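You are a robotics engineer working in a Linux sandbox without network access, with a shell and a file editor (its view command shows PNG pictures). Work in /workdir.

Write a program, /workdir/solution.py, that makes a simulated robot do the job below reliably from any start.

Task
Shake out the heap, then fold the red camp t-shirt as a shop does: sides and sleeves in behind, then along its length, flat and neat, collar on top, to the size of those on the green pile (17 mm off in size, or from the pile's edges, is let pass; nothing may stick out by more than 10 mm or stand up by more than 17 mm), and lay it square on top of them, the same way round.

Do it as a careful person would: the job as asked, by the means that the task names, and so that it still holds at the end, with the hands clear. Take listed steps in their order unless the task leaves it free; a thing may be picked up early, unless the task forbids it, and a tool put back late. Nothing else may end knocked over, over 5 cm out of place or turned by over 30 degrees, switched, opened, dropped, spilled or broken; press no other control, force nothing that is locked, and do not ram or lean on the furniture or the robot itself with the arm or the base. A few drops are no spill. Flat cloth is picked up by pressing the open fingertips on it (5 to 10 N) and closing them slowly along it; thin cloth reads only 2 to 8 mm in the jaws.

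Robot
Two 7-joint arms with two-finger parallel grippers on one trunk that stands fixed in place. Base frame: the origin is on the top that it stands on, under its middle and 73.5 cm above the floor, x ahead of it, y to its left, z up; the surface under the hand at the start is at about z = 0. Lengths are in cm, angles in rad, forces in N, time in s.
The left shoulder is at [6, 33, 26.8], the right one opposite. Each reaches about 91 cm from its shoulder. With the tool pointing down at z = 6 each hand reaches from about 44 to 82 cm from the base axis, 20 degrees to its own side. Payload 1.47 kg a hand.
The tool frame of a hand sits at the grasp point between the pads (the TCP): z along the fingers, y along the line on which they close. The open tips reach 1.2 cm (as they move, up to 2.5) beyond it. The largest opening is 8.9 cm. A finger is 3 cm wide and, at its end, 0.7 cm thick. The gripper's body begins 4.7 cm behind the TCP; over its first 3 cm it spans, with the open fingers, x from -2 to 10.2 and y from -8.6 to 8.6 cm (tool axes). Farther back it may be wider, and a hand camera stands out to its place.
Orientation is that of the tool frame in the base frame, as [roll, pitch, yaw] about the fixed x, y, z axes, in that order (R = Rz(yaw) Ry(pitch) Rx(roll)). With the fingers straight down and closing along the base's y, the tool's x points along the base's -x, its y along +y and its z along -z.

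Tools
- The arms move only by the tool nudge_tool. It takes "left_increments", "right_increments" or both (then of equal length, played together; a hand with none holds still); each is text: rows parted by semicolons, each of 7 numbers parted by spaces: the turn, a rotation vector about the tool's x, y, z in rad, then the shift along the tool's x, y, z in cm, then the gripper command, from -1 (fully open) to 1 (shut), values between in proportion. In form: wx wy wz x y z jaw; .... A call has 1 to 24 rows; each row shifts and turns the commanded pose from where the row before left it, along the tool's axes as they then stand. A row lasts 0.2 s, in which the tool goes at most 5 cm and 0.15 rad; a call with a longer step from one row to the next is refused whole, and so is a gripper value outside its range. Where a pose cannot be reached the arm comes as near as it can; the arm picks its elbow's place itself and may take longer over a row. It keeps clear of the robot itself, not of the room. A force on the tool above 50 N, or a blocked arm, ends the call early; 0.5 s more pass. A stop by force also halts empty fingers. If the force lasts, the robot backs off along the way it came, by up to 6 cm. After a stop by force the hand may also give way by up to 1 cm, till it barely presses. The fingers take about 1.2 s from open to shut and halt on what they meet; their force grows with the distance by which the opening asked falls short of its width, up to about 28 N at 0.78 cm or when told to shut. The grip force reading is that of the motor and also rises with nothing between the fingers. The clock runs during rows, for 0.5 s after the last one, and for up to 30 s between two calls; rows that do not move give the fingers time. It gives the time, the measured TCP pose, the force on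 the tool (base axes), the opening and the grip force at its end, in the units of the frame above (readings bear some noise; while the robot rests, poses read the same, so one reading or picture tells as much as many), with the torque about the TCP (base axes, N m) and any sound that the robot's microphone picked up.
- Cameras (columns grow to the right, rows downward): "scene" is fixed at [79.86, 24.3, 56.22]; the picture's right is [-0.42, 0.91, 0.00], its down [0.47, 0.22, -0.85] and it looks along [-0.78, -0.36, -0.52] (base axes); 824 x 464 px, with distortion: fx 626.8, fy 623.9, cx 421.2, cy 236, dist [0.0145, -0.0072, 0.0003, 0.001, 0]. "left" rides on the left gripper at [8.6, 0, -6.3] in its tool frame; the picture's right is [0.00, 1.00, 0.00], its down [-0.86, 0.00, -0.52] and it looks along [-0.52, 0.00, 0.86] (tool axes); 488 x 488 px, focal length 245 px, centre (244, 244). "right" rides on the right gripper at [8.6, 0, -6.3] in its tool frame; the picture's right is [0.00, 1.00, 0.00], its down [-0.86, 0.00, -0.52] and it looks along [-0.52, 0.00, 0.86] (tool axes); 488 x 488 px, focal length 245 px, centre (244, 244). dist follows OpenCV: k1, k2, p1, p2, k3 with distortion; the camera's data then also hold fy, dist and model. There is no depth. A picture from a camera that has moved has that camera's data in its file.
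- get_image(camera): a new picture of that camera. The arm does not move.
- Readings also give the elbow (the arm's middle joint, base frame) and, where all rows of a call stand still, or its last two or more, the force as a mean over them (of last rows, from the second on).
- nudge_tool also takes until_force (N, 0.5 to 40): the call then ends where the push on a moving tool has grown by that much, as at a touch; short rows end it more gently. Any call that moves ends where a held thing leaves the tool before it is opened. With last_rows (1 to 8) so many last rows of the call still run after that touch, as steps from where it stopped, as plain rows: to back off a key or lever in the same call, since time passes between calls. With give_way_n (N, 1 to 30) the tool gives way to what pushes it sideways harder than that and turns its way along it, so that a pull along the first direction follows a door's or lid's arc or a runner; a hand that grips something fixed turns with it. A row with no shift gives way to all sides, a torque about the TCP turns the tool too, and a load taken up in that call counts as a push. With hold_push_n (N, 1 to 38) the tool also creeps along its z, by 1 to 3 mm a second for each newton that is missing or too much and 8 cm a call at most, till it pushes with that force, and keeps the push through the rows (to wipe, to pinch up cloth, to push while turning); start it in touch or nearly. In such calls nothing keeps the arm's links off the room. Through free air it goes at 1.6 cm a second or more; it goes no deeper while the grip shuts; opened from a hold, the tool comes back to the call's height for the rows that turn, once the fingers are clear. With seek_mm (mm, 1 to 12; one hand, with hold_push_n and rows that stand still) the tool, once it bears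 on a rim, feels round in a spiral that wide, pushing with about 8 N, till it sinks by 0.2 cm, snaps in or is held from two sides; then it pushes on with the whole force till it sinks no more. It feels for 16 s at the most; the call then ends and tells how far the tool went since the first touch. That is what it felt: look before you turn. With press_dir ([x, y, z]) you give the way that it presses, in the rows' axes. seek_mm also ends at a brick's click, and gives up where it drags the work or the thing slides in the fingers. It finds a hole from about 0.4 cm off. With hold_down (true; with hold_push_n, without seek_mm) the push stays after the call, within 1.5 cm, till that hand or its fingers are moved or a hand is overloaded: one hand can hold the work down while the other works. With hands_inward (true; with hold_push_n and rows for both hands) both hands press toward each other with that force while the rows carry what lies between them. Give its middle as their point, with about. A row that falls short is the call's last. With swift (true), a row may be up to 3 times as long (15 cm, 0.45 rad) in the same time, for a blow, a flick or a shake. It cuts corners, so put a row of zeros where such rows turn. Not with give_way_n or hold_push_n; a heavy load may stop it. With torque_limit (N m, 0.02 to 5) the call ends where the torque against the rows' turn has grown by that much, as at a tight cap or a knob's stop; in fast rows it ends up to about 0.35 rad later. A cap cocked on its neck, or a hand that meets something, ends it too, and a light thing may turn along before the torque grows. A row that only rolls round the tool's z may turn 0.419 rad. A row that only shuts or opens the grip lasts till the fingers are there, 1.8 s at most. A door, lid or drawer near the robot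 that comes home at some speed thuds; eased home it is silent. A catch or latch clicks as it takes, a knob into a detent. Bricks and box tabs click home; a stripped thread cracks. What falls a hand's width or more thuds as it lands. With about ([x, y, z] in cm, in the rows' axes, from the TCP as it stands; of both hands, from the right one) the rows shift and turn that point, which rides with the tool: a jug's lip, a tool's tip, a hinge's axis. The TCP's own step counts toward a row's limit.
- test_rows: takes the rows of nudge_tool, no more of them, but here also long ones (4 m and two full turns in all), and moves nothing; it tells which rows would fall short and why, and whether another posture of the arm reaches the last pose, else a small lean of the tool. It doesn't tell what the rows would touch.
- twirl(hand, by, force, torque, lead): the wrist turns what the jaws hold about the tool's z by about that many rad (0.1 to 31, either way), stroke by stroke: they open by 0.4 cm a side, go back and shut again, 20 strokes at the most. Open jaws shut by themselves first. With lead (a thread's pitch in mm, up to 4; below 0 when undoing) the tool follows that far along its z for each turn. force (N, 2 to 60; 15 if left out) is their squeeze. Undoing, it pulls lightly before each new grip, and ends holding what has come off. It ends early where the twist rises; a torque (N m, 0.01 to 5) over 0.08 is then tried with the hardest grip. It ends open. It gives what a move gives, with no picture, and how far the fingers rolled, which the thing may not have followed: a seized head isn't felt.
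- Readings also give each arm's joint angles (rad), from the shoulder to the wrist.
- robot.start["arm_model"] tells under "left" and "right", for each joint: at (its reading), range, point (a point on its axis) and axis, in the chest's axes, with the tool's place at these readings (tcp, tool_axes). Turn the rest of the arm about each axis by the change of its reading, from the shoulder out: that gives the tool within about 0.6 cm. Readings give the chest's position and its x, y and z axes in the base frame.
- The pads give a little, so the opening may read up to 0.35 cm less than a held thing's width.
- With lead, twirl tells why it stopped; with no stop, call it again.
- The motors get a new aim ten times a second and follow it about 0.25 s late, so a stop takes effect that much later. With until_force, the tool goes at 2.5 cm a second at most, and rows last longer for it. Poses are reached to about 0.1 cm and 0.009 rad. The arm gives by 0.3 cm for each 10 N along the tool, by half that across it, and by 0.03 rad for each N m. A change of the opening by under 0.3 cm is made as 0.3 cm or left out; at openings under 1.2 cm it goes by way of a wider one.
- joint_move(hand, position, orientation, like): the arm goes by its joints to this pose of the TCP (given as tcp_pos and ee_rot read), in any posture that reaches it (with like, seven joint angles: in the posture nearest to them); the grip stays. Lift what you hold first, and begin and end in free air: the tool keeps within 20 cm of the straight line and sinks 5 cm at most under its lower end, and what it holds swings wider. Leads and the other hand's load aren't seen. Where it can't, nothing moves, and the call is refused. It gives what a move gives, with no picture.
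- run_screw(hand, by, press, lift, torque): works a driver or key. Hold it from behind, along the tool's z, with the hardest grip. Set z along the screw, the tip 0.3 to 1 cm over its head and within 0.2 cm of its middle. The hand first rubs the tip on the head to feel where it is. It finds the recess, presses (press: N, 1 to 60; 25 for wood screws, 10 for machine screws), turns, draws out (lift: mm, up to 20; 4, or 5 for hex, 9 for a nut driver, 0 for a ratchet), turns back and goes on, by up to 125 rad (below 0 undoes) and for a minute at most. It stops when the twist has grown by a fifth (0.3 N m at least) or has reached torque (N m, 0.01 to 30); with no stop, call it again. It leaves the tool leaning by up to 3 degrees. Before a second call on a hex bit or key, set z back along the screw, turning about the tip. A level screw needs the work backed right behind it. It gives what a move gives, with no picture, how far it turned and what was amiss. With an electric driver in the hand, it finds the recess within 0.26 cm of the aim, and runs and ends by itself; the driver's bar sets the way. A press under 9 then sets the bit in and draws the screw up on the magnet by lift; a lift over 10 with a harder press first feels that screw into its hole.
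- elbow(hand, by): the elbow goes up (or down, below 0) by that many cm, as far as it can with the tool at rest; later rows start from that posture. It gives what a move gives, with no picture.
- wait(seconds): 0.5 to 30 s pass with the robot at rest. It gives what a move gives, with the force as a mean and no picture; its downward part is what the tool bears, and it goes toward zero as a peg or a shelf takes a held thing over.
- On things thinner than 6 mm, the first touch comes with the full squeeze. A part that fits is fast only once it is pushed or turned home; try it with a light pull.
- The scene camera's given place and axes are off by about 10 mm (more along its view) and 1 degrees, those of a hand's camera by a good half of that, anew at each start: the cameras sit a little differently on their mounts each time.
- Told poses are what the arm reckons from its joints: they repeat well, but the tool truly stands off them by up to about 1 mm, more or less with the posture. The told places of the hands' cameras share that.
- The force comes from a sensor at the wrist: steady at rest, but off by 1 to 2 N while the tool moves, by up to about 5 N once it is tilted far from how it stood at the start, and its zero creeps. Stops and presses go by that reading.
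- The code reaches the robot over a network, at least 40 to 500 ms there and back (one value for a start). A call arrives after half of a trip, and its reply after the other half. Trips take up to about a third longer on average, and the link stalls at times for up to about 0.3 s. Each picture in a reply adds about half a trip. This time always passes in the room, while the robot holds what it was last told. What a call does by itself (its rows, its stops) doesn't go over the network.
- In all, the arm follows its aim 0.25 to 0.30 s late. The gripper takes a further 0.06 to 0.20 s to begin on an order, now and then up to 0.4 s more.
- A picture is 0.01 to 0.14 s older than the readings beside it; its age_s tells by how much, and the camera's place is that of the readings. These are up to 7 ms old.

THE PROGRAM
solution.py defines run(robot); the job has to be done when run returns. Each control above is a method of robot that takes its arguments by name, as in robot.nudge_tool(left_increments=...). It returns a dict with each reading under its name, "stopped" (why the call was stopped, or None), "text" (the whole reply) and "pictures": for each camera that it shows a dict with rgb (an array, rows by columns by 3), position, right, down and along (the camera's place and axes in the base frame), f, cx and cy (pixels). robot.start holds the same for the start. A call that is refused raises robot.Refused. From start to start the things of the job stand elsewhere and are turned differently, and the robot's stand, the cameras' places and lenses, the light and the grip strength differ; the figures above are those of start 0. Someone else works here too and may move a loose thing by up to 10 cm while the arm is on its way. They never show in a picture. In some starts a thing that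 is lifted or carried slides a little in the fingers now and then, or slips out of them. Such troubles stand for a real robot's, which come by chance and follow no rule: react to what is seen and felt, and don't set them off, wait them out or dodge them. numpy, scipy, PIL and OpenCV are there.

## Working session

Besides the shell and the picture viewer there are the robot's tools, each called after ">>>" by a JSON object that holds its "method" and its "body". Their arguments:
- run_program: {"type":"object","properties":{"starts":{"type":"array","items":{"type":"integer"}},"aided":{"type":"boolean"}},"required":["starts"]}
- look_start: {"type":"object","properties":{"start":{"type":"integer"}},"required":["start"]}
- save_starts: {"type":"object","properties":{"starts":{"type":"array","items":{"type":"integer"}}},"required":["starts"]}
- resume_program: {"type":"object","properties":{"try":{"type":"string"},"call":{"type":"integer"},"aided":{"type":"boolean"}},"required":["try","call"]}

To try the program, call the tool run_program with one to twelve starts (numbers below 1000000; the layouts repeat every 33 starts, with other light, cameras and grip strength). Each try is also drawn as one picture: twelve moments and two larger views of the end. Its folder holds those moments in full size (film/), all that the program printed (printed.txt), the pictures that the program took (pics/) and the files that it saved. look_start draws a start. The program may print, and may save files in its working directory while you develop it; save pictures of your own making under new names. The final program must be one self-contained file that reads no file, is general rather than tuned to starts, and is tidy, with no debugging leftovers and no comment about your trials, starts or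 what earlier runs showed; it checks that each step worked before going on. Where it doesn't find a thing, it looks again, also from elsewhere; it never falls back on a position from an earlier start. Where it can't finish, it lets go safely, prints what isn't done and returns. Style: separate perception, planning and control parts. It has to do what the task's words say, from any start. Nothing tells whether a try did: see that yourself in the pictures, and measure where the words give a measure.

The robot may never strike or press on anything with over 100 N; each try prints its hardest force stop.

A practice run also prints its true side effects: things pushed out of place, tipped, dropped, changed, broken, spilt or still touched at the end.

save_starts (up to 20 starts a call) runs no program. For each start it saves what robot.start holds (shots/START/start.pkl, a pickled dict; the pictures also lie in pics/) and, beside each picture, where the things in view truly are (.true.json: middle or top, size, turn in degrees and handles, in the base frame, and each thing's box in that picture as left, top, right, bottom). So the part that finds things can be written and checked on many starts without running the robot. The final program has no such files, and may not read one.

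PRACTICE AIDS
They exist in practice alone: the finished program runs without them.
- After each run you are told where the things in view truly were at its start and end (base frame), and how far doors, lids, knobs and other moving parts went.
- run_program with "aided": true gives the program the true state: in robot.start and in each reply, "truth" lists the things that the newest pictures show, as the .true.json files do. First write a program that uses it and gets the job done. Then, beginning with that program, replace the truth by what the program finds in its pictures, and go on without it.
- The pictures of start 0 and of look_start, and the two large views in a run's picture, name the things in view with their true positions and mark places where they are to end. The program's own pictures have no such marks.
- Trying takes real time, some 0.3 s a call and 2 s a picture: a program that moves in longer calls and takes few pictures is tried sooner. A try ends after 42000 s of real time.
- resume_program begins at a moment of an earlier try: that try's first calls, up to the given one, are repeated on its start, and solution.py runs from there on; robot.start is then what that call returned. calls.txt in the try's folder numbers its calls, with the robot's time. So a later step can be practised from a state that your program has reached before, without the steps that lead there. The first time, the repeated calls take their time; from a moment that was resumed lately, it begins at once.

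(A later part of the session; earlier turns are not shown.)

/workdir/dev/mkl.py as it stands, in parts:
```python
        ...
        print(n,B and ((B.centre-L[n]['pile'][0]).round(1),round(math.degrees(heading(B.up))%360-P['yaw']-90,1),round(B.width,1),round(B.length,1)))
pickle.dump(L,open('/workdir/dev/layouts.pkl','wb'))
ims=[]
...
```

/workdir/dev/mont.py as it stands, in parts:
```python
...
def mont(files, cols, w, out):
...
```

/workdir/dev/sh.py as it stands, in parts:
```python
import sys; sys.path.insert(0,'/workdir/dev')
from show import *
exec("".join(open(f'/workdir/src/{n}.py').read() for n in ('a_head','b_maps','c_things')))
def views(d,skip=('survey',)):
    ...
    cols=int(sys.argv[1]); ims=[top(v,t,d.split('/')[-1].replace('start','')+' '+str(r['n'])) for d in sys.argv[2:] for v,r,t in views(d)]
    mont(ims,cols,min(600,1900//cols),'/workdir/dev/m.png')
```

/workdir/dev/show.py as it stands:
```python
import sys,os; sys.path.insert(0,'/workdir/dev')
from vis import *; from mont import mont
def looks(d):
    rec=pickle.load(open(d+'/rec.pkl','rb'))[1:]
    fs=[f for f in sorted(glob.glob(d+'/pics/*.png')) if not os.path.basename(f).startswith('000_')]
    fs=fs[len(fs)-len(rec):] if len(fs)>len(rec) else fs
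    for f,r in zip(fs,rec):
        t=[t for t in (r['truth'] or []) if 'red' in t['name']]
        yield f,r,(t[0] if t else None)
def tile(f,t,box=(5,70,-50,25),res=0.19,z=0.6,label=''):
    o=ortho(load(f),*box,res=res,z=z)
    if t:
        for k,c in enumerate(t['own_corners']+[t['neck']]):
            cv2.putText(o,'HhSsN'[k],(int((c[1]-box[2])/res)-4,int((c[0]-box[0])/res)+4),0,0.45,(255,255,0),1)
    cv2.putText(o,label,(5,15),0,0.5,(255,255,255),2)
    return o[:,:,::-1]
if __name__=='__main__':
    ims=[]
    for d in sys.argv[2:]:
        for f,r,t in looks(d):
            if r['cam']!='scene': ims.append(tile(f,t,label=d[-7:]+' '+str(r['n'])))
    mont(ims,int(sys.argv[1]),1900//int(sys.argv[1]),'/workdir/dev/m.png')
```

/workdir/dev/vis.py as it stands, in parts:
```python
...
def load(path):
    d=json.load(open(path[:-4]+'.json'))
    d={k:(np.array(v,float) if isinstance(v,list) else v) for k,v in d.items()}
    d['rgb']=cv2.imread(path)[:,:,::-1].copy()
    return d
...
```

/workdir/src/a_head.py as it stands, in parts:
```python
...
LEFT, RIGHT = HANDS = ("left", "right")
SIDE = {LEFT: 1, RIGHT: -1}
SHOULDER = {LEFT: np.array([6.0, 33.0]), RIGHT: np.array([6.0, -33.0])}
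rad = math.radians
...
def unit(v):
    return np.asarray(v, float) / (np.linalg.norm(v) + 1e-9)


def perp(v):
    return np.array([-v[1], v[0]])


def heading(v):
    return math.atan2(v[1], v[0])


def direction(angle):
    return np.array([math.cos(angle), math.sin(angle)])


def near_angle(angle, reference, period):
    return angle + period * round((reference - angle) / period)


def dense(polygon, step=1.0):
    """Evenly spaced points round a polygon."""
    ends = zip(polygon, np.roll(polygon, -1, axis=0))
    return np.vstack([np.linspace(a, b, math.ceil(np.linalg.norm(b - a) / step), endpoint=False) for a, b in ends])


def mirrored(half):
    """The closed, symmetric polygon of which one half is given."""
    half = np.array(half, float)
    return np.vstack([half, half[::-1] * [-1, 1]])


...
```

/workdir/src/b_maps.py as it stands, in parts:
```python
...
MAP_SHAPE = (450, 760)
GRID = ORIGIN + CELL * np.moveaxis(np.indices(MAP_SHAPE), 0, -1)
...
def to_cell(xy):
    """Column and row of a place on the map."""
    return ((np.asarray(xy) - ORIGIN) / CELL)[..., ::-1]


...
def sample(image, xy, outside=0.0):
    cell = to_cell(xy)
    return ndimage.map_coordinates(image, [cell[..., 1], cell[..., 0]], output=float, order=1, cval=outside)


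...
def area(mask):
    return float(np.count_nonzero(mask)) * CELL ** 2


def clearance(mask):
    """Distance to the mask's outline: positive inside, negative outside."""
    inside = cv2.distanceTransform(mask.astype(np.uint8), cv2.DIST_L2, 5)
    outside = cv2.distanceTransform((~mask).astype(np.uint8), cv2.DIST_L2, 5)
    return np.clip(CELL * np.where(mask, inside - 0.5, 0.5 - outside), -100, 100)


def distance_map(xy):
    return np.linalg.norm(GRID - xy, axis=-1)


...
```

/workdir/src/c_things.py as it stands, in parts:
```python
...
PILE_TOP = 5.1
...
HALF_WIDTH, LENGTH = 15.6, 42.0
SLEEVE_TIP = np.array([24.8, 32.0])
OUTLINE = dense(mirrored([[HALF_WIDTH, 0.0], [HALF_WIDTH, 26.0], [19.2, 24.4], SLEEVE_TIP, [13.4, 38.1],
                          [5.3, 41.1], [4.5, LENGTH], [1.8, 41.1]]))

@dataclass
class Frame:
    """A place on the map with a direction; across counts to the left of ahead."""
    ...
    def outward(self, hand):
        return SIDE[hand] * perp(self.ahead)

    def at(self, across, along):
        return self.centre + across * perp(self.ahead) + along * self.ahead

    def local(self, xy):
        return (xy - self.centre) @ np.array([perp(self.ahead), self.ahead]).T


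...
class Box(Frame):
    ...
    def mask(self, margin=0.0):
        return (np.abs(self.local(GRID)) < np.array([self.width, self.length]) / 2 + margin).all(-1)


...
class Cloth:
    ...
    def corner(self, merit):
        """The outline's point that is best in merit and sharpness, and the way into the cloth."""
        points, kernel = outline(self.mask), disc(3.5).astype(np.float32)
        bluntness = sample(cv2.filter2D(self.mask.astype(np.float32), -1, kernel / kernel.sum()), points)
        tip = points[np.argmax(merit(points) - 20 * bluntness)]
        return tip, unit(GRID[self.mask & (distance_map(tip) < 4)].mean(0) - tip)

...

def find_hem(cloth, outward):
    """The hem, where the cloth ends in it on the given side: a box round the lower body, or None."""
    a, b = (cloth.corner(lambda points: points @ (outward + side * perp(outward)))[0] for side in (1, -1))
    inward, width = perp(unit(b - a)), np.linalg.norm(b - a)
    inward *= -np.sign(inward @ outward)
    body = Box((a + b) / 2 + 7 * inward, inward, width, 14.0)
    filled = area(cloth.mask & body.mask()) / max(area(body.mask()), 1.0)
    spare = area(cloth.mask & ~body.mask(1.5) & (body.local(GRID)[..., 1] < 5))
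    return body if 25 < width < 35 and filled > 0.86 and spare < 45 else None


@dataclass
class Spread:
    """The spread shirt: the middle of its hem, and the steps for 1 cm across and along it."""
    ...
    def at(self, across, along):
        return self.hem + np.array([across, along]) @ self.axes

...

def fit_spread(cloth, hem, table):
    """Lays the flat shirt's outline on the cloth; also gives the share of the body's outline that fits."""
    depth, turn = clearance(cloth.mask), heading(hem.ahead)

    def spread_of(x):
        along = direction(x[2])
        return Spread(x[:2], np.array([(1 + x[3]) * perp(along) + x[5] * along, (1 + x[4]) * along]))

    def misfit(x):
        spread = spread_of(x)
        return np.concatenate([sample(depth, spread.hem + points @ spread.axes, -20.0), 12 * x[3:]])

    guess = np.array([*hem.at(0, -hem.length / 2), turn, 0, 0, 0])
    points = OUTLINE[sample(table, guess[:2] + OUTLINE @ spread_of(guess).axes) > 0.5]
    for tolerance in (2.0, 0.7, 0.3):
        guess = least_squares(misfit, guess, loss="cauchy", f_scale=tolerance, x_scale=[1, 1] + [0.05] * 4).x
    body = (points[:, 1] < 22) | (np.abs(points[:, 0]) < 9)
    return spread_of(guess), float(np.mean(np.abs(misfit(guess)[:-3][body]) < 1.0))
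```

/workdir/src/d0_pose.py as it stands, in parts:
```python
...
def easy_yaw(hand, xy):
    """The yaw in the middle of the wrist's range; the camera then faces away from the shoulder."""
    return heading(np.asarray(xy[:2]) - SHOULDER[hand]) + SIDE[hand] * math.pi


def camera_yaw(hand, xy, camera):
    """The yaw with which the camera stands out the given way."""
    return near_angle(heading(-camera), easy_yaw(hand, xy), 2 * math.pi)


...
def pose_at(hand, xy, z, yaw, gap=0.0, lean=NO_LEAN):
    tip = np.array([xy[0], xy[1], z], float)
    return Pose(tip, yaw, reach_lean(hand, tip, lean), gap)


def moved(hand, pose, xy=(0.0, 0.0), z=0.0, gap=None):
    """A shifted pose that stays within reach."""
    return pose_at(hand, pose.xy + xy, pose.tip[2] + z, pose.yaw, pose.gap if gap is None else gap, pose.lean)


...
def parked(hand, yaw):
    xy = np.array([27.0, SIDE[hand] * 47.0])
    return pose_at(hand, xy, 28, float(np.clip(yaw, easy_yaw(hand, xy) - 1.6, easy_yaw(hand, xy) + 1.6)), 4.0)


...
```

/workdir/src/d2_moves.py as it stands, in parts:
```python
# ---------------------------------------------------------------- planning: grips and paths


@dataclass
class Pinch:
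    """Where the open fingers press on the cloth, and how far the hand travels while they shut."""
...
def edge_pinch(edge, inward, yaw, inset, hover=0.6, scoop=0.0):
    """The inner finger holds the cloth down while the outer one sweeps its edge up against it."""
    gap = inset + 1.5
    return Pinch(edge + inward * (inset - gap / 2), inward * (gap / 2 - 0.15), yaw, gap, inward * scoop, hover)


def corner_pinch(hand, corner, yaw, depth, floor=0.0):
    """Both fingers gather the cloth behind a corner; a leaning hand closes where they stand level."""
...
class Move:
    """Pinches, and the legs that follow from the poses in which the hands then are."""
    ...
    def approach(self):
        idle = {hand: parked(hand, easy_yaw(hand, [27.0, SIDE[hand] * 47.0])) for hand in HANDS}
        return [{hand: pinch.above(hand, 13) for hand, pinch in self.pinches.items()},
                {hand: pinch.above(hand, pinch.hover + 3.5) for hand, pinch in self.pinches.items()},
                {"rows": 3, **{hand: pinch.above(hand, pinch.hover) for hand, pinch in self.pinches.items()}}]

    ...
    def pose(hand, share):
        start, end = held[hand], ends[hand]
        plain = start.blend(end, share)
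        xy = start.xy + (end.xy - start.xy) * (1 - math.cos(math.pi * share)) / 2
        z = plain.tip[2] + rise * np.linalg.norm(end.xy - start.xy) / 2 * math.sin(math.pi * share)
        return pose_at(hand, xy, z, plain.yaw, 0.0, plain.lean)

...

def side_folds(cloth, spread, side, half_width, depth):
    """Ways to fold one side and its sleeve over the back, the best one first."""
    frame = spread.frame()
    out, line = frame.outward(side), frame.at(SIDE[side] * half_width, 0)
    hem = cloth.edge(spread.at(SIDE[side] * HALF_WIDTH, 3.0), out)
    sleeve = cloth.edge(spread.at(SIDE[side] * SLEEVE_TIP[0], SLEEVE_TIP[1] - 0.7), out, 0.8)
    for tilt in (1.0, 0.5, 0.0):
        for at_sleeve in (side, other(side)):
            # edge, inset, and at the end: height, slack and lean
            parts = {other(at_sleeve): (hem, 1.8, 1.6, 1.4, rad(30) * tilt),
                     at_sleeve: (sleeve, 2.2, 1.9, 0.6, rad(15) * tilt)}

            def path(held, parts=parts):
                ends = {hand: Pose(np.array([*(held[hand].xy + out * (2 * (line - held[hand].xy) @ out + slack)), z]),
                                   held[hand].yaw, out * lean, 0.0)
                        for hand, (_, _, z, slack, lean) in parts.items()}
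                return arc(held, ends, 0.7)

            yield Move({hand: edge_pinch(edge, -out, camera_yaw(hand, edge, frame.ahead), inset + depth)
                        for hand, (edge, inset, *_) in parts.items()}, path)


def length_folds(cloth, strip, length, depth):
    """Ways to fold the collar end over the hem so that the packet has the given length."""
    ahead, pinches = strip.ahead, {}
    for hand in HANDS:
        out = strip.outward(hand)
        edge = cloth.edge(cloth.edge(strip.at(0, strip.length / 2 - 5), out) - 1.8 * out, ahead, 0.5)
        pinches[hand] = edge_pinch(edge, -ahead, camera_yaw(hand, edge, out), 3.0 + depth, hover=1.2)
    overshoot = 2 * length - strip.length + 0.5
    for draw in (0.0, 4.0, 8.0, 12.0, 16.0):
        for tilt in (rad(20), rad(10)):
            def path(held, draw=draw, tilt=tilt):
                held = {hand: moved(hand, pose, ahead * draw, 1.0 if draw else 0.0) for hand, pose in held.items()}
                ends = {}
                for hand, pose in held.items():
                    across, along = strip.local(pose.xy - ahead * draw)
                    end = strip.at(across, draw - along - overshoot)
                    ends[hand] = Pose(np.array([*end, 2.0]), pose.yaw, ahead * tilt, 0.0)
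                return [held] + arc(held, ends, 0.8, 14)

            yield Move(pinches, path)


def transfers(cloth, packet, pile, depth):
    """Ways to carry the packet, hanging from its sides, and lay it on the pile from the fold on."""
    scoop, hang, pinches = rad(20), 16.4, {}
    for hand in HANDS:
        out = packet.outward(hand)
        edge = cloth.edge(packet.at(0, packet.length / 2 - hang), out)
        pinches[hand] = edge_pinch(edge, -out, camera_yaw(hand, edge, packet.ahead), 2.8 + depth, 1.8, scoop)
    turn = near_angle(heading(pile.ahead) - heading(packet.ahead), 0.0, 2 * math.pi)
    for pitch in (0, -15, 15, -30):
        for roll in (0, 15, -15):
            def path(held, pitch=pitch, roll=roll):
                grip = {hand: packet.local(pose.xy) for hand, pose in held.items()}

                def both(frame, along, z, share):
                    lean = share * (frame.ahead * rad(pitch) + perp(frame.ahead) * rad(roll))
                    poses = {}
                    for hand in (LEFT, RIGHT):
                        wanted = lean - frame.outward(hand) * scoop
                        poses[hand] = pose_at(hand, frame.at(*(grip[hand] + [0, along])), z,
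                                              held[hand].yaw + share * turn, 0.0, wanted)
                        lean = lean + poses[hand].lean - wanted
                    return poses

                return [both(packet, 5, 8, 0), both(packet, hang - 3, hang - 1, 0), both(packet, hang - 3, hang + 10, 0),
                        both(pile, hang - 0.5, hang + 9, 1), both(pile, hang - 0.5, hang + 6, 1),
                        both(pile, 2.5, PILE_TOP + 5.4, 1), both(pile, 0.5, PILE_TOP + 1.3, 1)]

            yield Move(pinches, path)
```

```bash
cd /workdir; for n in 0 8 22 27; do sed 's/(row //g; s/the arm would meet the robot.s body/body/g; s/; short by[^]]*\]/]/g; s/ the arm//g' runs/026_start$n/log.txt | cut -c1-170; done
```

```text
0 8 -20 ...... Y...Y. ....Y      . . | [['l1: would meet the other arm], ["r1: body]] ["r1: body] ["r4: body]
0 8 -15 ...... ....Y. ........Y  . . | [['l1: would meet the other arm], ['l2: would meet the other arm]] ["r1: body] ["l5: body]
0 8 -10 ...... Y.Y.Y. .........Y Y . | [['l1: would meet the other arm], ["r1: body]] [] ["l6: body]
0 8 -5 YYYYYY Y.Y.Y. .......Y   . Y | [] ["r2: body] []
0 8 0 .Y.Y.Y Y.Y.Y. .......Y   . Y | [] ["l2: body] []
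0 12 -20 ...... ..Y.Y. .......... . . | [['l1: would meet the other arm], ["r1: body], ["r17: body]] ["r1: body] ["r4: body]
0 12 -15 ...... ....Y. .......Y   Y . | [['l1: would meet the other arm], ["r1: body]] [] ["r4: body]
0 12 -10 .Y.Y.Y Y.Y.Y. ....Y      Y . | [] [] ["r7: body]
0 12 -5 .Y.Y.Y Y.Y.Y. ...Y       . Y | [] ["r2: body] []
0 12 0 YYYYYY Y.Y.Y. .....Y     Y Y | [] [] []
0 16 -20 .Y.Y.Y ..Y.Y. ........Y  Y . | [] [] ["r5: body]
0 16 -15 .Y.Y.Y ..Y.Y. ......Y    Y . | [] [] ["r6: body]
0 16 -10 .Y.Y.Y Y.Y.Y. ..Y        Y Y | [] [] []
0 16 -5 YYYYYY Y.Y.Y. .Y         Y Y | [] [] []
0 16 0 YYYYYY YYYYYY ...Y       Y Y | [] [] []
0 20 -20 YYYYYY Y.Y.Y. Y          Y . | [] [] ["r7: body]
0 20 -15 YYYYYY Y.Y.Y. ...Y       Y . | [] [] ["r7: body]
0 20 -10 YYYYYY Y.Y.Y. ..Y        Y Y | [] [] []
0 20 -5 YYYYYY Y.Y.Y. .Y         Y Y | [] [] []
0 20 0 YYYYYY YYYYYY .Y         Y Y | [] [] []
0 24 -20 Y.Y.Y. Y.Y.Y. Y          Y Y | [] [] []
0 24 -15 YYYYYY Y.Y.Y. Y          Y Y | [] [] []
0 24 -10 YYYYYY Y.Y.Y. Y          Y Y | [] [] []
0 24 -5 YYYYYY YYYYYY .Y         Y Y | [] [] []
0 24 0 YYYYYY YYYYYY .Y         Y Y | [] [] []
-20 8 -20 ...... Y.Y.YY ......Y    . . | [['l1: would meet the other arm], ["r2: body]] ["r1: body] ["r4: body]
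-20 8 -15 ...... Y.YYYY ......Y    . . | [["l1: body], ["r1: body]] ["r1: body] ["r4: body]
-20 8 -10 ...... Y.YYYY .........Y Y . | [["l1: body], ["r1: body]] [] ["r4: body]
-20 8 -5 ...... YYYYYY .......... . Y | [['l1: would meet the other arm], ["r2: body], ['r18: joint 4, 7 at its end (1 is at the shoulder); short']] ["r2: body] []
-20 8 0 .Y.Y.Y YYYYYY .......Y   Y Y | [] [] []
-20 12 -20 ...... Y.Y.YY ....Y      . . | [['l1: would meet the other arm], ["r2: body]] ["r1: body] ["r4: body]
-20 12 -15 ...... Y.YYYY .....Y     . . | [['l1: would meet the other arm], ['l1: would meet the other arm]] ["r1: body] ["r4: body]
-20 12 -10 ...... YYYYYY .......Y   Y . | [['l1: would meet the other arm], ["r1: body]] [] ["r7: body]
-20 12 -5 ...... YYYYYY .....Y     Y Y | [['l1: would meet the other arm], ["r1: body]] [] []
-20 12 0 .Y.Y.Y YYYYYY Y          Y Y | [] [] []
-20 16 -20 ...... Y.Y.YY ..Y        . . | [['l1: would meet the other arm], ['l3: is stretched]] ["r2: body] ["r4: body]
-20 16 -15 ...... Y.YYYY ...Y       Y . | [['l1: would meet the other arm], ['l2: would meet the other arm]] [] ["r4: body]
-20 16 -10 ...... YYYYYY .....Y     Y . | [['l1: would meet the other arm], ["r1: body]] [] ["r7: body]
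-20 16 -5 .Y.Y.Y YYYYYY ...Y       . Y | [] ["r2: body] []
-20 16 0 YYYYYY YYYYYY Y          . Y | [] ["r2: body] []
-20 20 -20 ...... YYYYYY Y          Y . | [['l1: would meet the other arm], ['l2: is stretched]] [] ["r5: body]
-20 20 -15 .Y.Y.Y Y.YYYY ...Y       Y . | [] [] ["r6: body]
-20 20 -10 .Y.Y.Y YYYYYY .....Y     . Y | [] ["r2: body] []
-20 20 -5 .Y.Y.Y YYYYYY .Y         . Y | [] ["r2: body] []
-20 20 0 YYYYYY YYYYYY Y          Y Y | [] [] []
-20 24 -20 Y.Y.Y. YYYYYY Y          Y . | [] [] ["r7: body]
-20 24 -15 Y.Y.Y. YYYYYY .Y         . Y | [] ["r2: body] []
-20 24 -10 YYYYYY YYYYYY .Y         . Y | [] ["r2: body] []
-20 24 -5 YYYYYY YYYYYY .Y         Y Y | [] [] []
-20 24 0 YYYYYY YYYYYY Y          Y Y | [] [] []
-40 8 -20 ...... Y.Y.Y. .......... . . | [['l1: would meet the other arm], ["l2: body], ['l4: is stretched]] ["r1: body] ['l4: would meet the other arm]
-40 8 -15 ...... Y.Y.YY .......... . . | [["l1: body], ['l4: would meet the other arm], ['l4: is stretched]] ["r1: body] ["r4: body]
-40 8 -10 ...... ..Y.YY .......... . . | [["l1: body], ['l1: would meet the other arm], ["r15: body]] ["r1: body] ["r4: body]
-40 8 -5 ...... ..Y.YY .......... . . | [['l1: would meet the other arm], ['l1: would meet the other arm], ["r15: body]] ['r2: joint 4, 7 at its end (1 is at the shoulder
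-40 8 0 ...... Y.YYYY .......... . . | [['l1: would meet the other arm], ['l1: would meet the other arm], ["r17: body]] ["r2: body] ["r4: body]
-40 12 -20 ...... Y.YY.Y .......... . . | [["l1: body], ['l2: would meet the other arm], ['l4: is stretched]] ["r1: body] ["r4: body]
-40 12 -15 ...... Y.Y.YY .......... . . | [["l1: body], ['l2: would meet the other arm], ['l4: is stretched]] ["r1: body] ["r4: body]
-40 12 -10 ...... ..YYYY .......... Y . | [['l1: would meet the other arm], ['l1: would meet the other arm], ['r17: joint 4, 7 at its end (1 is at the shoulder); short']]
-40 12 -5 ...... .YYYYY .......... Y . | [['l1: would meet the other arm], ["r2: body], ['r17: joint 4, 7 at its end (1 is at the shoulder); short']] [] ["r4: body]
-40 12 0 .Y.Y.Y YYYYYY ..Y        Y Y | [] [] []
-40 16 -20 ...... Y.Y.YY .......... . . | [["l1: body], ['l2: would meet the other arm], ['l4: is stretched]] ["r1: body] ["r4: body]
-40 16 -15 ...... YYYYYY .......... . . | [["l1: body], ['l2: would meet the other arm], ['l4: is stretched]] ["r1: body] ["r4: body]
-40 16 -10 ...... .YYYYY .......... Y Y | [["l1: body], ['l2: would meet the other arm], ['l4: is stretched]] [] []
-40 16 -5 ...... YYYYYY .........Y Y Y | [["l1: body], ['r2: would meet the other arm]] [] []
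-40 16 0 .Y.Y.Y YYYYYY .Y         Y Y | [] [] []
-40 20 -20 ...... ..YYYY ...Y       Y . | [['l1: would meet the other arm], ['l2: would meet the other arm]] [] ['l4: is stretched]
-40 20 -15 ...... YYYYYY .......... Y . | [['l1: would meet the other arm], ['l2: would meet the other arm], ['l4: is stretched]] [] ["r4: body]
-40 20 -10 ...... YYYYYY .......... Y Y | [['l1: would meet the other arm], ['l2: would meet the other arm], ['l4: is stretched]] [] []
-40 20 -5 .Y.Y.Y YYYYYY .......Y   Y Y | [] [] []
-40 20 0 Y.Y.Y. YYYYYY Y          Y Y | [] [] []
-40 24 -20 ...... ...Y.Y .......... Y . | [['l1: would meet the other arm], ['l2: would meet the other arm], ['l4: is stretched]] [] ['l4: is stretched]
-40 24 -15 ...... YYYYYY .......... Y . | [['l1: would meet the other arm], ['l2: would meet the other arm], ['l4: is stretched]] [] ['l4: is stretched]
-40 24 -10 ...... YYYYYY .......... . Y | [['l1: would meet the other arm], ['l2: would meet the other arm], ['l4: is stretched]] ["r2: body] []
-40 24 -5 ...... YYYYYY .Y         Y Y | [['l1: would meet the other arm], ['l1: would meet the other arm]] [] []
-40 24 0 Y.Y.Y. YYYYYY Y          Y Y | [] [] []
20 8 -20 ...... ...... ........Y  . . | [['l1: would meet the other arm], ["r1: body], ["r2: body], ['l1: would meet the other arm]] ["r2: body] ["r4: body]
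20 8 -15 ...... ...... ........Y  . . | [['l1: would meet the other arm], ["r2: body], ["r2: body], ['l1: would meet the other arm]] ["l2: body] ["l4: body]
20 8 -10 .Y.Y.Y ...... ....Y      . . | [["r2: body], ['l1: would meet the other arm]] ["l2: body] ["l4: body]
20 8 -5 YYYYYY Y.Y.Y. .....Y     . . | [] ["l1: body] ["l7: body]
20 8 0 YYYYYY Y.Y.Y. .......Y   . Y | [] ["l1: body] []
20 12 -20 YYYY.Y Y.Y.Y. ........Y  Y . | [] [] ["r6: body]
20 12 -15 .Y.Y.Y ..Y.Y. .....Y     Y . | [] [] ["l6: body]
20 12 -10 .Y.Y.Y Y.Y.Y. ....Y      . . | [] ["l2: can't take that pose from this posture; shor"] ["l5: body]
20 12 -5 YYYYYY Y.Y.Y. ...Y       Y Y | [] [] []
20 12 0 YYYYYY Y.Y.Y. .Y         . Y | [] ["l2: body] []
20 16 -20 YYYYYY ..Y.Y. .......Y   Y . | [] [] ["r7: body]
20 16 -15 YYYYYY Y.Y.Y. ....Y      Y Y | [] [] []
20 16 -10 YYYYYY Y.Y.Y. .Y         . Y | [] ["l2: can't take that pose from this posture; shor"] []
20 16 -5 YYYYYY Y.Y.Y. .Y         Y Y | [] [] []
20 16 0 YYYYYY Y.Y.Y. .Y         . Y | [] ["l2: body] []
20 20 -20 YYYYYY Y.Y.Y. .....Y     Y Y | [] [] []
20 20 -15 YYYYYY Y.Y.Y. ..Y        Y Y | [] [] []
20 20 -10 YYYYYY Y.Y.Y. Y          Y Y | [] [] []
20 20 -5 YYYYYY Y.Y.Y. Y          Y Y | [] [] []
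20 20 0 .Y.Y.Y Y.Y.Y. .Y         Y Y | [] [] []
20 24 -20 YYYYYY Y.Y.Y. Y          Y Y | [] [] []
20 24 -15 YYYYYY Y.Y.Y. Y          Y Y | [] [] []
20 24 -10 YYYYYY Y.Y.Y. Y          Y Y | [] [] []
20 24 -5 YYYYYY YYYYYY Y          Y Y | [] [] []
20 24 0 .Y.Y.Y Y.Y.Y. .Y         Y Y | [] [] []
```

```bash
cd /workdir; python3 - <<'EOF'
p='/workdir/src/c_things.py'; s=open(p).read()
i=s.index('def find_hem'); j=s.index('@dataclass\nclass Spread')
s=s[:i]+'''def find_hem(cloth, outward):
    """The hem's middle and the way into the body, where the cloth ends in a hem on the given side."""
    a, b = (cloth.corner(lambda points: points @ (outward + side * perp(outward)))[0] for side in (1, -1))
    inward, width = perp(unit(b - a)), np.linalg.norm(b - a)
    hem = Frame((a + b) / 2, -np.sign(inward @ outward) * inward)
    body = Box(hem.at(0, 6), hem.ahead, width, 12.0)
    missing = area(body.mask() & ~cloth.mask)
    spare = area(cloth.mask & ~body.mask(2.0) & (hem.local(GRID)[..., 1] < 10))
    return hem if 25 < width < 35 and missing < 50 and spare < 45 else None


'''+s[j:]
i=s.index('def fit_spread')
s=s[:i]+'''def fit_spread(cloth, hem, table, sides=HANDS):
    """Lays the flat shirt's outline on the cloth; also gives the share of the body's outline that fits."""
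    depth = clearance(cloth.mask)

    def spread_of(x):
        along = direction(x[2])
        return Spread(x[:2], np.array([(1 + x[3]) * perp(along) + x[5] * along, (1 + x[4]) * along]))

    def misfit(x):
        spread = spread_of(x)
        return np.concatenate([sample(depth, spread.hem + points @ spread.axes, -20.0), 12 * x[3:]])

    guess = np.array([*hem.centre, heading(hem.ahead), 0, 0, 0])
    unfolded = np.any([SIDE[side] * OUTLINE[:, 0] > -7 for side in sides], axis=0)
    points = OUTLINE[unfolded & (sample(table, hem.centre + OUTLINE @ spread_of(guess).axes) > 0.5)]
    for tolerance in (2.0, 0.7, 0.3):
        guess = least_squares(misfit, guess, loss="cauchy", f_scale=tolerance, x_scale=[1, 1] + [0.05] * 4).x
    body = (points[:, 1] < 22) | (np.abs(points[:, 0]) < 9)
    return spread_of(guess), float(np.mean(np.abs(misfit(guess)[:-3][body]) < 1.0))


def sleeve_tip(cloth, spread, side):
    frame = spread.frame()
    way = frame.outward(side) + 0.3 * frame.ahead
    return cloth.corner(lambda points: 1.5 * points @ way - 50 * (frame.local(points)[:, 1] < 22))[0]


def sleeve_is_out(cloth, spread, side):
    across, along = np.linalg.solve(spread.axes.T, sleeve_tip(cloth, spread, side) - spread.hem)
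    return SIDE[side] * across > SLEEVE_TIP[0] - 1.6 and abs(along - SLEEVE_TIP[1]) < 2.2


def side_error(cloth, frame, side, half_width):
    """How far a folded side's edge strays from its line."""
    line = [frame.at(SIDE[side] * half_width, along) for along in np.arange(2.0, 35.0, 2.0)]
    return max(abs((cloth.edge(point, frame.outward(side)) - point) @ frame.outward(side)) for point in line)


'''
open(p,'w').write(s)

p='/workdir/src/d2_moves.py'; s=open(p).read()
s=s.replace('''        idle = {hand: parked(hand, easy_yaw(hand, [27.0, SIDE[hand] * 47.0])) for hand in HANDS}
''','')
s=s.replace('''def side_folds(''','''def line_yaws(places, site):
    """Yaws that close across the line between two places and keep the wrists in range on to the site."""
    line = heading(places[LEFT] - places[RIGHT])
    turn = near_angle(heading(perp(site.ahead)) - line, 0.0, 2 * math.pi)
    return {hand: near_angle(line, (easy_yaw(hand, xy) + easy_yaw(hand, site.at(SIDE[hand] * 16, 6)) - turn) / 2, math.pi)
            for hand, xy in places.items()}


def line_poses(site, held, width, along, z):
    """Both hands on a line across the site, turned along with the cloth that they hold."""
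    across = heading(perp(site.ahead))
    turn = near_angle(across - heading(held[LEFT].xy - held[RIGHT].xy), 0.0, 2 * math.pi)
    poses = {}
    for hand in HANDS:
        yaw, easy = near_angle(across, held[hand].yaw + turn, math.pi), easy_yaw(hand, site.at(SIDE[hand] * 18, 12))
        poses[hand] = pose_at(hand, site.at(SIDE[hand] * width / 2, along), z,
                              yaw if abs(yaw - easy) < 2.3 else near_angle(yaw, easy, math.pi))
    return poses


def hoist(site, hang):
    """The path that lifts what two hands hold until it hangs free over the site."""
    def path(held):
        width = np.linalg.norm(held[LEFT].xy - held[RIGHT].xy)
        return [{hand: moved(hand, pose, z=7) for hand, pose in held.items()},
                line_poses(site, held, width, 22, hang + 9)]

    return path


def lay_legs(site, held, width, hang):
    """Legs that lay the hanging cloth down toward the robot and draw it a little, to smooth it."""
    return [line_poses(site, held, width - less, along, z)
            for less, along, z in [(0.8, hang + 4, hang + 3), (0.8, hang, hang - 2), (0.8, 4, 3), (1.8, 0, 0.8)]]


def corner_lifts(corners, site, hang, depth):
    """Ways to take two corners and hang the shirt from them."""
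    corners = dict(zip(HANDS, sorted(corners, key=lambda corner: -site.local(corner[0])[0])))
    yaws = line_yaws({hand: tip for hand, (tip, _) in corners.items()}, site)
    for turn in (0.0, 0.8, -0.8):
        yield Move({hand: corner_pinch(hand, corners[hand], yaws[hand] + turn * SIDE[hand], depth) for hand in HANDS},
                   hoist(site, hang))


def hem_lifts(cloth, hem, site, depth):
    """Ways to take the hem beside its corners and hang the shirt from it."""
    edges = {}
    for hand in HANDS:
        out = perp(hem.ahead) * SIDE[hand] * np.sign(hem.ahead @ site.ahead)
        edges[hand] = cloth.edge(cloth.edge(hem.at(0, 2), out) - 1.8 * out, -hem.ahead)
    yaws = line_yaws(edges, site)
    for flipped in ((), (RIGHT,), (LEFT,)):
        turned = {hand: yaw - (hand in flipped) * math.copysign(math.pi, yaw - easy_yaw(hand, edges[hand]))
                  for hand, yaw in yaws.items()}
        yield Move({hand: edge_pinch(edges[hand], hem.ahead, turned[hand], 2.2 + depth) for hand in HANDS},
                   hoist(site, HEM_HANG))


def bundle_lays(corner, site, depth, floor):
    """Ways for the right hand to take a corner, to lift it clear and to trail the shirt across the site."""
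    easy = (easy_yaw(RIGHT, corner[0]) + easy_yaw(RIGHT, site.at(0, 14))) / 2
    for turn in (0.0, 0.8, -0.8):
        def path(held):
            yaw = near_angle(heading(perp(site.ahead)), (held[RIGHT].yaw + 2 * easy) / 3, math.pi)
            return [{RIGHT: moved(RIGHT, held[RIGHT], z=14)}, {RIGHT: pose_at(RIGHT, site.at(8, 15), 56, yaw)}]

        yaw = near_angle(heading(corner[1]) + turn, easy, math.pi)
        yield Move({RIGHT: corner_pinch(RIGHT, corner, yaw, depth, floor)}, path)


def trail_legs(site, yaw):
    return [{RIGHT: pose_at(RIGHT, site.at(across, 15), z, yaw)} for across, z in [(30, 52), (-22, 5), (-30, 2)]]


def tip_lifts(corner, holding, site, depth):
    """Ways for the left hand to take the far tip of what the right one holds, and to hang the shirt from both."""
    yaw = line_yaws({LEFT: corner[0], RIGHT: holding.xy}, site)[LEFT]
    for turn in (0.0, 0.8, -0.8):
        yield Move({LEFT: corner_pinch(LEFT, corner, yaw + turn, depth)},
                   lambda held: hoist(site, CORNER_HANG)({**held, RIGHT: holding}))


def sleeve_pulls(cloth, spread, sides, depth):
    """Ways to draw tucked sleeves out to where they belong."""
    frame = spread.frame()

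    def path(held):
        goals = {hand: spread.at(SIDE[hand] * 22.6, 30.6) for hand in held}
        return [{hand: pose_at(hand, pose.xy + share * (goals[hand] - pose.xy), z, pose.yaw) for hand, pose in held.items()}
                for share, z in [(0.35, 2.2), (1.0, 0.9)]]

    for camera in (frame.ahead, -frame.ahead):
        pinches = {}
        for hand in sides:
            out = frame.outward(hand)
            edge = cloth.edge(sleeve_tip(cloth, spread, hand) - 1.5 * frame.ahead, out, 0.8)
            inset = np.clip(abs(frame.local(edge)[0]) - HALF_WIDTH, 1.7, 2.2)
            pinches[hand] = edge_pinch(edge, -out, camera_yaw(hand, edge, camera), inset + depth)
        yield Move(pinches, path)


def side_folds(''')
s=s.replace('''grips and paths

''','''grips and paths

CORNER_HANG, HEM_HANG = 32.0, 40.0  # how far the shirt hangs down from two far corners, and from its hem

''',1)
s=s.replace('''    scoop, hang, pinches = rad(20), 16.4, {}
    for hand in HANDS:
        out = packet.outward(hand)
        edge = cloth.edge(packet.at(0, packet.length / 2 - hang), out)
        pinches[hand] = edge_pinch(edge, -out, camera_yaw(hand, edge, packet.ahead), 2.8 + depth, 1.8, scoop)
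    turn = near_angle(heading(pile.ahead) - heading(packet.ahead), 0.0, 2 * math.pi)
    for pitch in (0, -15, 15, -30):
        for roll in (0, 15, -15):
            def path(held, pitch=pitch, roll=roll):
                grip = {hand: packet.local(pose.xy) for hand, pose in held.items()}

                def both(frame, along, z, share):
                    lean = share * (frame.ahead * rad(pitch) + perp(frame.ahead) * rad(roll))
                    poses = {}
                    for hand in (LEFT, RIGHT):
                        wanted = lean - frame.outward(hand) * scoop
                        poses[hand] = pose_at(hand, frame.at(*(grip[hand] + [0, along])), z,
                                              held[hand].yaw + share * turn, 0.0, wanted)
                        lean = lean + poses[hand].lean - wanted
                    return poses

                return [both(packet, 5, 8, 0), both(packet, hang - 3, hang - 1, 0), both(packet, hang - 3, hang + 10, 0),
                        both(pile, hang - 0.5, hang + 9, 1), both(pile, hang - 0.5, hang + 6, 1),
                        both(pile, 2.5, PILE_TOP + 5.4, 1), both(pile, 0.5, PILE_TOP + 1.3, 1)]

            yield Move(pinches, path)
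''','''    def path(held):
        return [carry_poses(packet, packet, held, along, z, 0, 0) for along, z in
                [(5, 8), (PACKET_HANG - 3, PACKET_HANG - 1), (PACKET_HANG - 3, PACKET_HANG + 10)]]

    for pitch in (0, -8, 8):
        pinches = {}
        for hand in HANDS:
            out = packet.outward(hand)
            edge = cloth.edge(packet.at(0, packet.length / 2 - PACKET_HANG), out)
            pinch = edge_pinch(edge, -out, camera_yaw(hand, edge, packet.ahead), 2.8 + depth, 1.8, SCOOP)
            pinches[hand] = replace(pinch, lean=pinch.lean + packet.ahead * rad(pitch))
        yield Move(pinches, path)


def stackings(packet, held, pile):
    """Paths that lay the hanging packet on the pile, from its fold on; held is where it was gripped."""
    for pitch in (0, -15, 15, -30):
        for roll in (0, -15, 15):
            yield [carry_poses(pile, packet, held, along, PILE_TOP + z, rad(pitch), rad(roll)) for along, z in
                   [(PACKET_HANG - 0.5, PACKET_HANG + 4), (PACKET_HANG - 0.5, PACKET_HANG + 1), (2.5, 5.4), (0.5, 1.3)]]
''')
s=s.replace('''def transfers(cloth, packet, pile, depth):
    """Ways to carry the packet, hanging from its sides, and lay it on the pile from the fold on."""
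''','''def carry_poses(frame, packet, held, along, z, pitch, roll):
    """The hands as they gripped the packet, were it at frame and shifted along it; their wrists stay apart."""
    turn = near_angle(heading(frame.ahead) - heading(packet.ahead), 0.0, 2 * math.pi)
    lean, poses = frame.ahead * pitch + perp(frame.ahead) * roll, {}
    for hand in (LEFT, RIGHT):
        wanted = lean - frame.outward(hand) * SCOOP
        xy = frame.at(*(packet.local(held[hand].xy) + [0, along]))
        poses[hand] = pose_at(hand, xy, z, held[hand].yaw + turn, 0.0, wanted)
        lean = lean + poses[hand].lean - wanted
    return poses


def packet_lifts(cloth, packet, depth):
    """Ways to scoop up the packet by its sides, near the collar, and to let it hang."""
''')
s=s.replace('''from its hem
''','''from its hem
PACKET_HANG, SCOOP = 16.4, rad(20)  # the packet is gripped this far from its fold, with the fingers leaning in
''',1)
s=s.replace('''    for draw in (0.0, 4.0, 8.0, 12.0, 16.0):
        for tilt''','''    hem = strip.at(0, -strip.length / 2)
    least = next(draw for draw in range(40) if (hem + draw * ahead)[0] > 19)
    for draw in (least, least + 4, least + 8):
        for tilt''')
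open(p,'w').write(s)
EOF
cat > src/d1_sites.py <<'EOF'
# ---------------------------------------------------------------- planning: where to work


class Room:
    """The free part of the table, as maps of the distance to its edges and to what stands on it."""

    def __init__(self, table, pile):
        self.table, self.pile = table, pile
        self.to_edge = clearance(table)
        self.to_pile = -clearance(replace(pile, width=21.0, length=26.0).mask())
        self.to_shoulder = {hand: distance_map(SHOULDER[hand]) for hand in HANDS}
        self.to_robot = np.minimum(np.minimum(*self.to_shoulder.values()) - 6.0, distance_map([0, 0]) - 4.5)

    def can_pinch(self, points, hand):
        radius = sample(self.to_shoulder[hand], points)
        return ((sample(self.to_edge, points) > 0) & (sample(self.to_pile, points) > 1.5)
                & (sample(self.to_robot, points) > 7) & (radius < 80))

    def reach_needs(self, hand, points, weight=1.0):
        radius = self.to_shoulder[hand]
        return [(radius, 15.5, 2 * weight, points), (radius, 20.0, 0.1 * weight, points),
                (-radius, -80.0, weight, points), (-radius, -70.0, 0.03 * weight, points)]

    def airing_site(self):
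        """Where the shirt is trailed and draped while it is opened out; its centre lies between the hands."""
        drape = dense(mirrored([[26, -1], [18, 31]]), 4.0)
        needs = [(self.to_edge, 2.0, 0.5, [[25, 0], [-25, 0], [17, 33], [-17, 33]]), (self.to_edge, 2.0, 0.2, [[24, 15]]),
                 (self.to_edge, 7.0, 0.02, drape), (self.to_pile, 1.0, 0.5, drape), (self.to_pile, 6.0, 0.02, drape),
                 (self.to_pile, 3.0, 0.3, [[24, 15], [17, 32]]), (self.to_robot, 2.0, 1.0, drape)]
        for hand in HANDS:
            needs += self.reach_needs(hand, [[SIDE[hand] * 22, -2], [SIDE[hand] * 14, 32]])
        return best_site(needs + self.reach_needs(RIGHT, [[24, 0], [24, 15]], 0.5))

    def folding_site(self):
        """Where the shirt is laid flat and folded; its centre is where the hands hold the hem."""
        shirt = OUTLINE[::3] - [0, 2]
        body, top = shirt[shirt[:, 1] < 31], shirt[shirt[:, 1] >= 31]
        tips = [[26, 29], [-26, 29]]
        needs = [(self.to_edge, 1.0, 3.0, tips), (self.to_edge, 4.0, 0.1, tips), (self.to_edge, 2.0, 0.02, top),
                 (self.to_pile, 0.0, 2.0, np.vstack([body, tips])), (self.to_pile, 4.0, 0.1, np.vstack([body, tips])),
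                 (self.to_pile, 1.0, 0.2, top), (self.to_robot, 3.0, 2.0, body), (self.to_robot, 14.0, 0.02, body)]
        for hand in HANDS:
            side = SIDE[hand]
            needs += self.reach_needs(hand, [[side * 14, -1], [side * 23, 29], [side * 7, 38]])
        return best_site(needs)


def best_site(needs):
    """The frame that best meets the needs: (map, least value, weight, points in the frame)."""
    centres = np.stack(np.meshgrid(np.arange(8.0, 36), np.arange(-40.0, 25), indexing="ij"), -1).reshape(-1, 2)
    best = (math.inf, None)
    for turn in rad(4) * np.arange(-10, 11):
        axes = np.array([perp(direction(turn)), direction(turn)])
        cost = 15 * turn ** 2 + 0.003 * np.abs(centres - [21, -4]).sum(1)
        for field, least, weight, points in needs:
            cell = to_cell(centres[:, None] + np.asarray(points) @ axes).round().astype(int)
            value = field[cell[..., 1].clip(0, MAP_SHAPE[0] - 1), cell[..., 0].clip(0, MAP_SHAPE[1] - 1)]
            cost += weight * np.maximum(least - value, 0).max(1) ** 2
        if cost.min() < best[0]:
            best = (cost.min(), Frame(centres[np.argmin(cost)], axes[1]))
    return best[1]


EOF
cat > dev/sites.py <<'EOF'
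import sys,time; sys.path.insert(0,'/workdir/dev')
from sh import *
exec("".join(open(f'/workdir/src/{n}.py').read() for n in ('d0_pose','d1_sites')))
L=pickle.load(open('/workdir/dev/layouts.pkl','rb')); ims=[]
for n in map(int,sys.argv[1:]):
    l=L[n]; T=np.unpackbits(l['table']).reshape(MAP_SHAPE)>0; B=Box(*l['pile']); t=time.time(); R=Room(T,B); a,f=R.airing_site(),R.folding_site()
    print(n,a.centre,round(math.degrees(heading(a.ahead))),f.centre,round(math.degrees(heading(f.ahead))),round(time.time()-t,1))
    im=np.zeros(MAP_SHAPE+(3,),np.uint8); im[T]=(90,140,180); im[R.to_pile<0]=(60,160,60); im[R.to_robot<0]=255
    for F,pts,c in ((a,mirrored([[26,-1],[18,31]]),(255,0,0)),(f,OUTLINE-[0,2],(0,0,255))):
        cv2.polylines(im,[to_cell(np.array([F.at(*p) for p in pts])).round().astype(np.int32)],True,c,3)
    cv2.putText(im,str(n),(600,430),0,1.8,(0,255,255),3); ims.append(im)
mont(ims,4,470,'/workdir/dev/m.png')
EOF
python3 dev/sites.py 0 2 3 4 8 10 12 14 15 18 20 21 25 30 31 32
```

```text
0 [ 23. -23.] 0 [18. -1.] 0 0.4
2 [ 15. -22.] 16 [16. -1.] 0 0.4
3 [ 24. -23.] 0 [ 25. -11.] 0 0.4
4 [14. -4.] 28 [9. 1.] 16 0.4
8 [27. -4.] 0 [21. -2.] 0 0.4
10 [ 28. -15.] 0 [ 26. -20.] 4 0.4
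12 [ 15. -32.] 0 [14.  3.] 20 0.4
14 [ 24. -23.] 0 [ 27. -12.] 0 0.4
15 [ 27. -31.] 4 [ 26. -21.] 8 0.4
18 [ 14. -33.] 0 [14. -2.] -4 0.4
20 [ 18. -28.] 0 [17. -2.] -4 0.4
21 [ 17. -28.] 0 [18. -2.] -8 0.4
25 [ 15. -30.] 0 [ 18. -32.] 8 0.4
30 [ 17. -28.] 0 [16. -2.] -12 0.4
31 [ 16. -15.] 24 [33. 17.] -12 0.4
32 [ 20. -27.] 0 [ 22. -28.] 8 0.4
```

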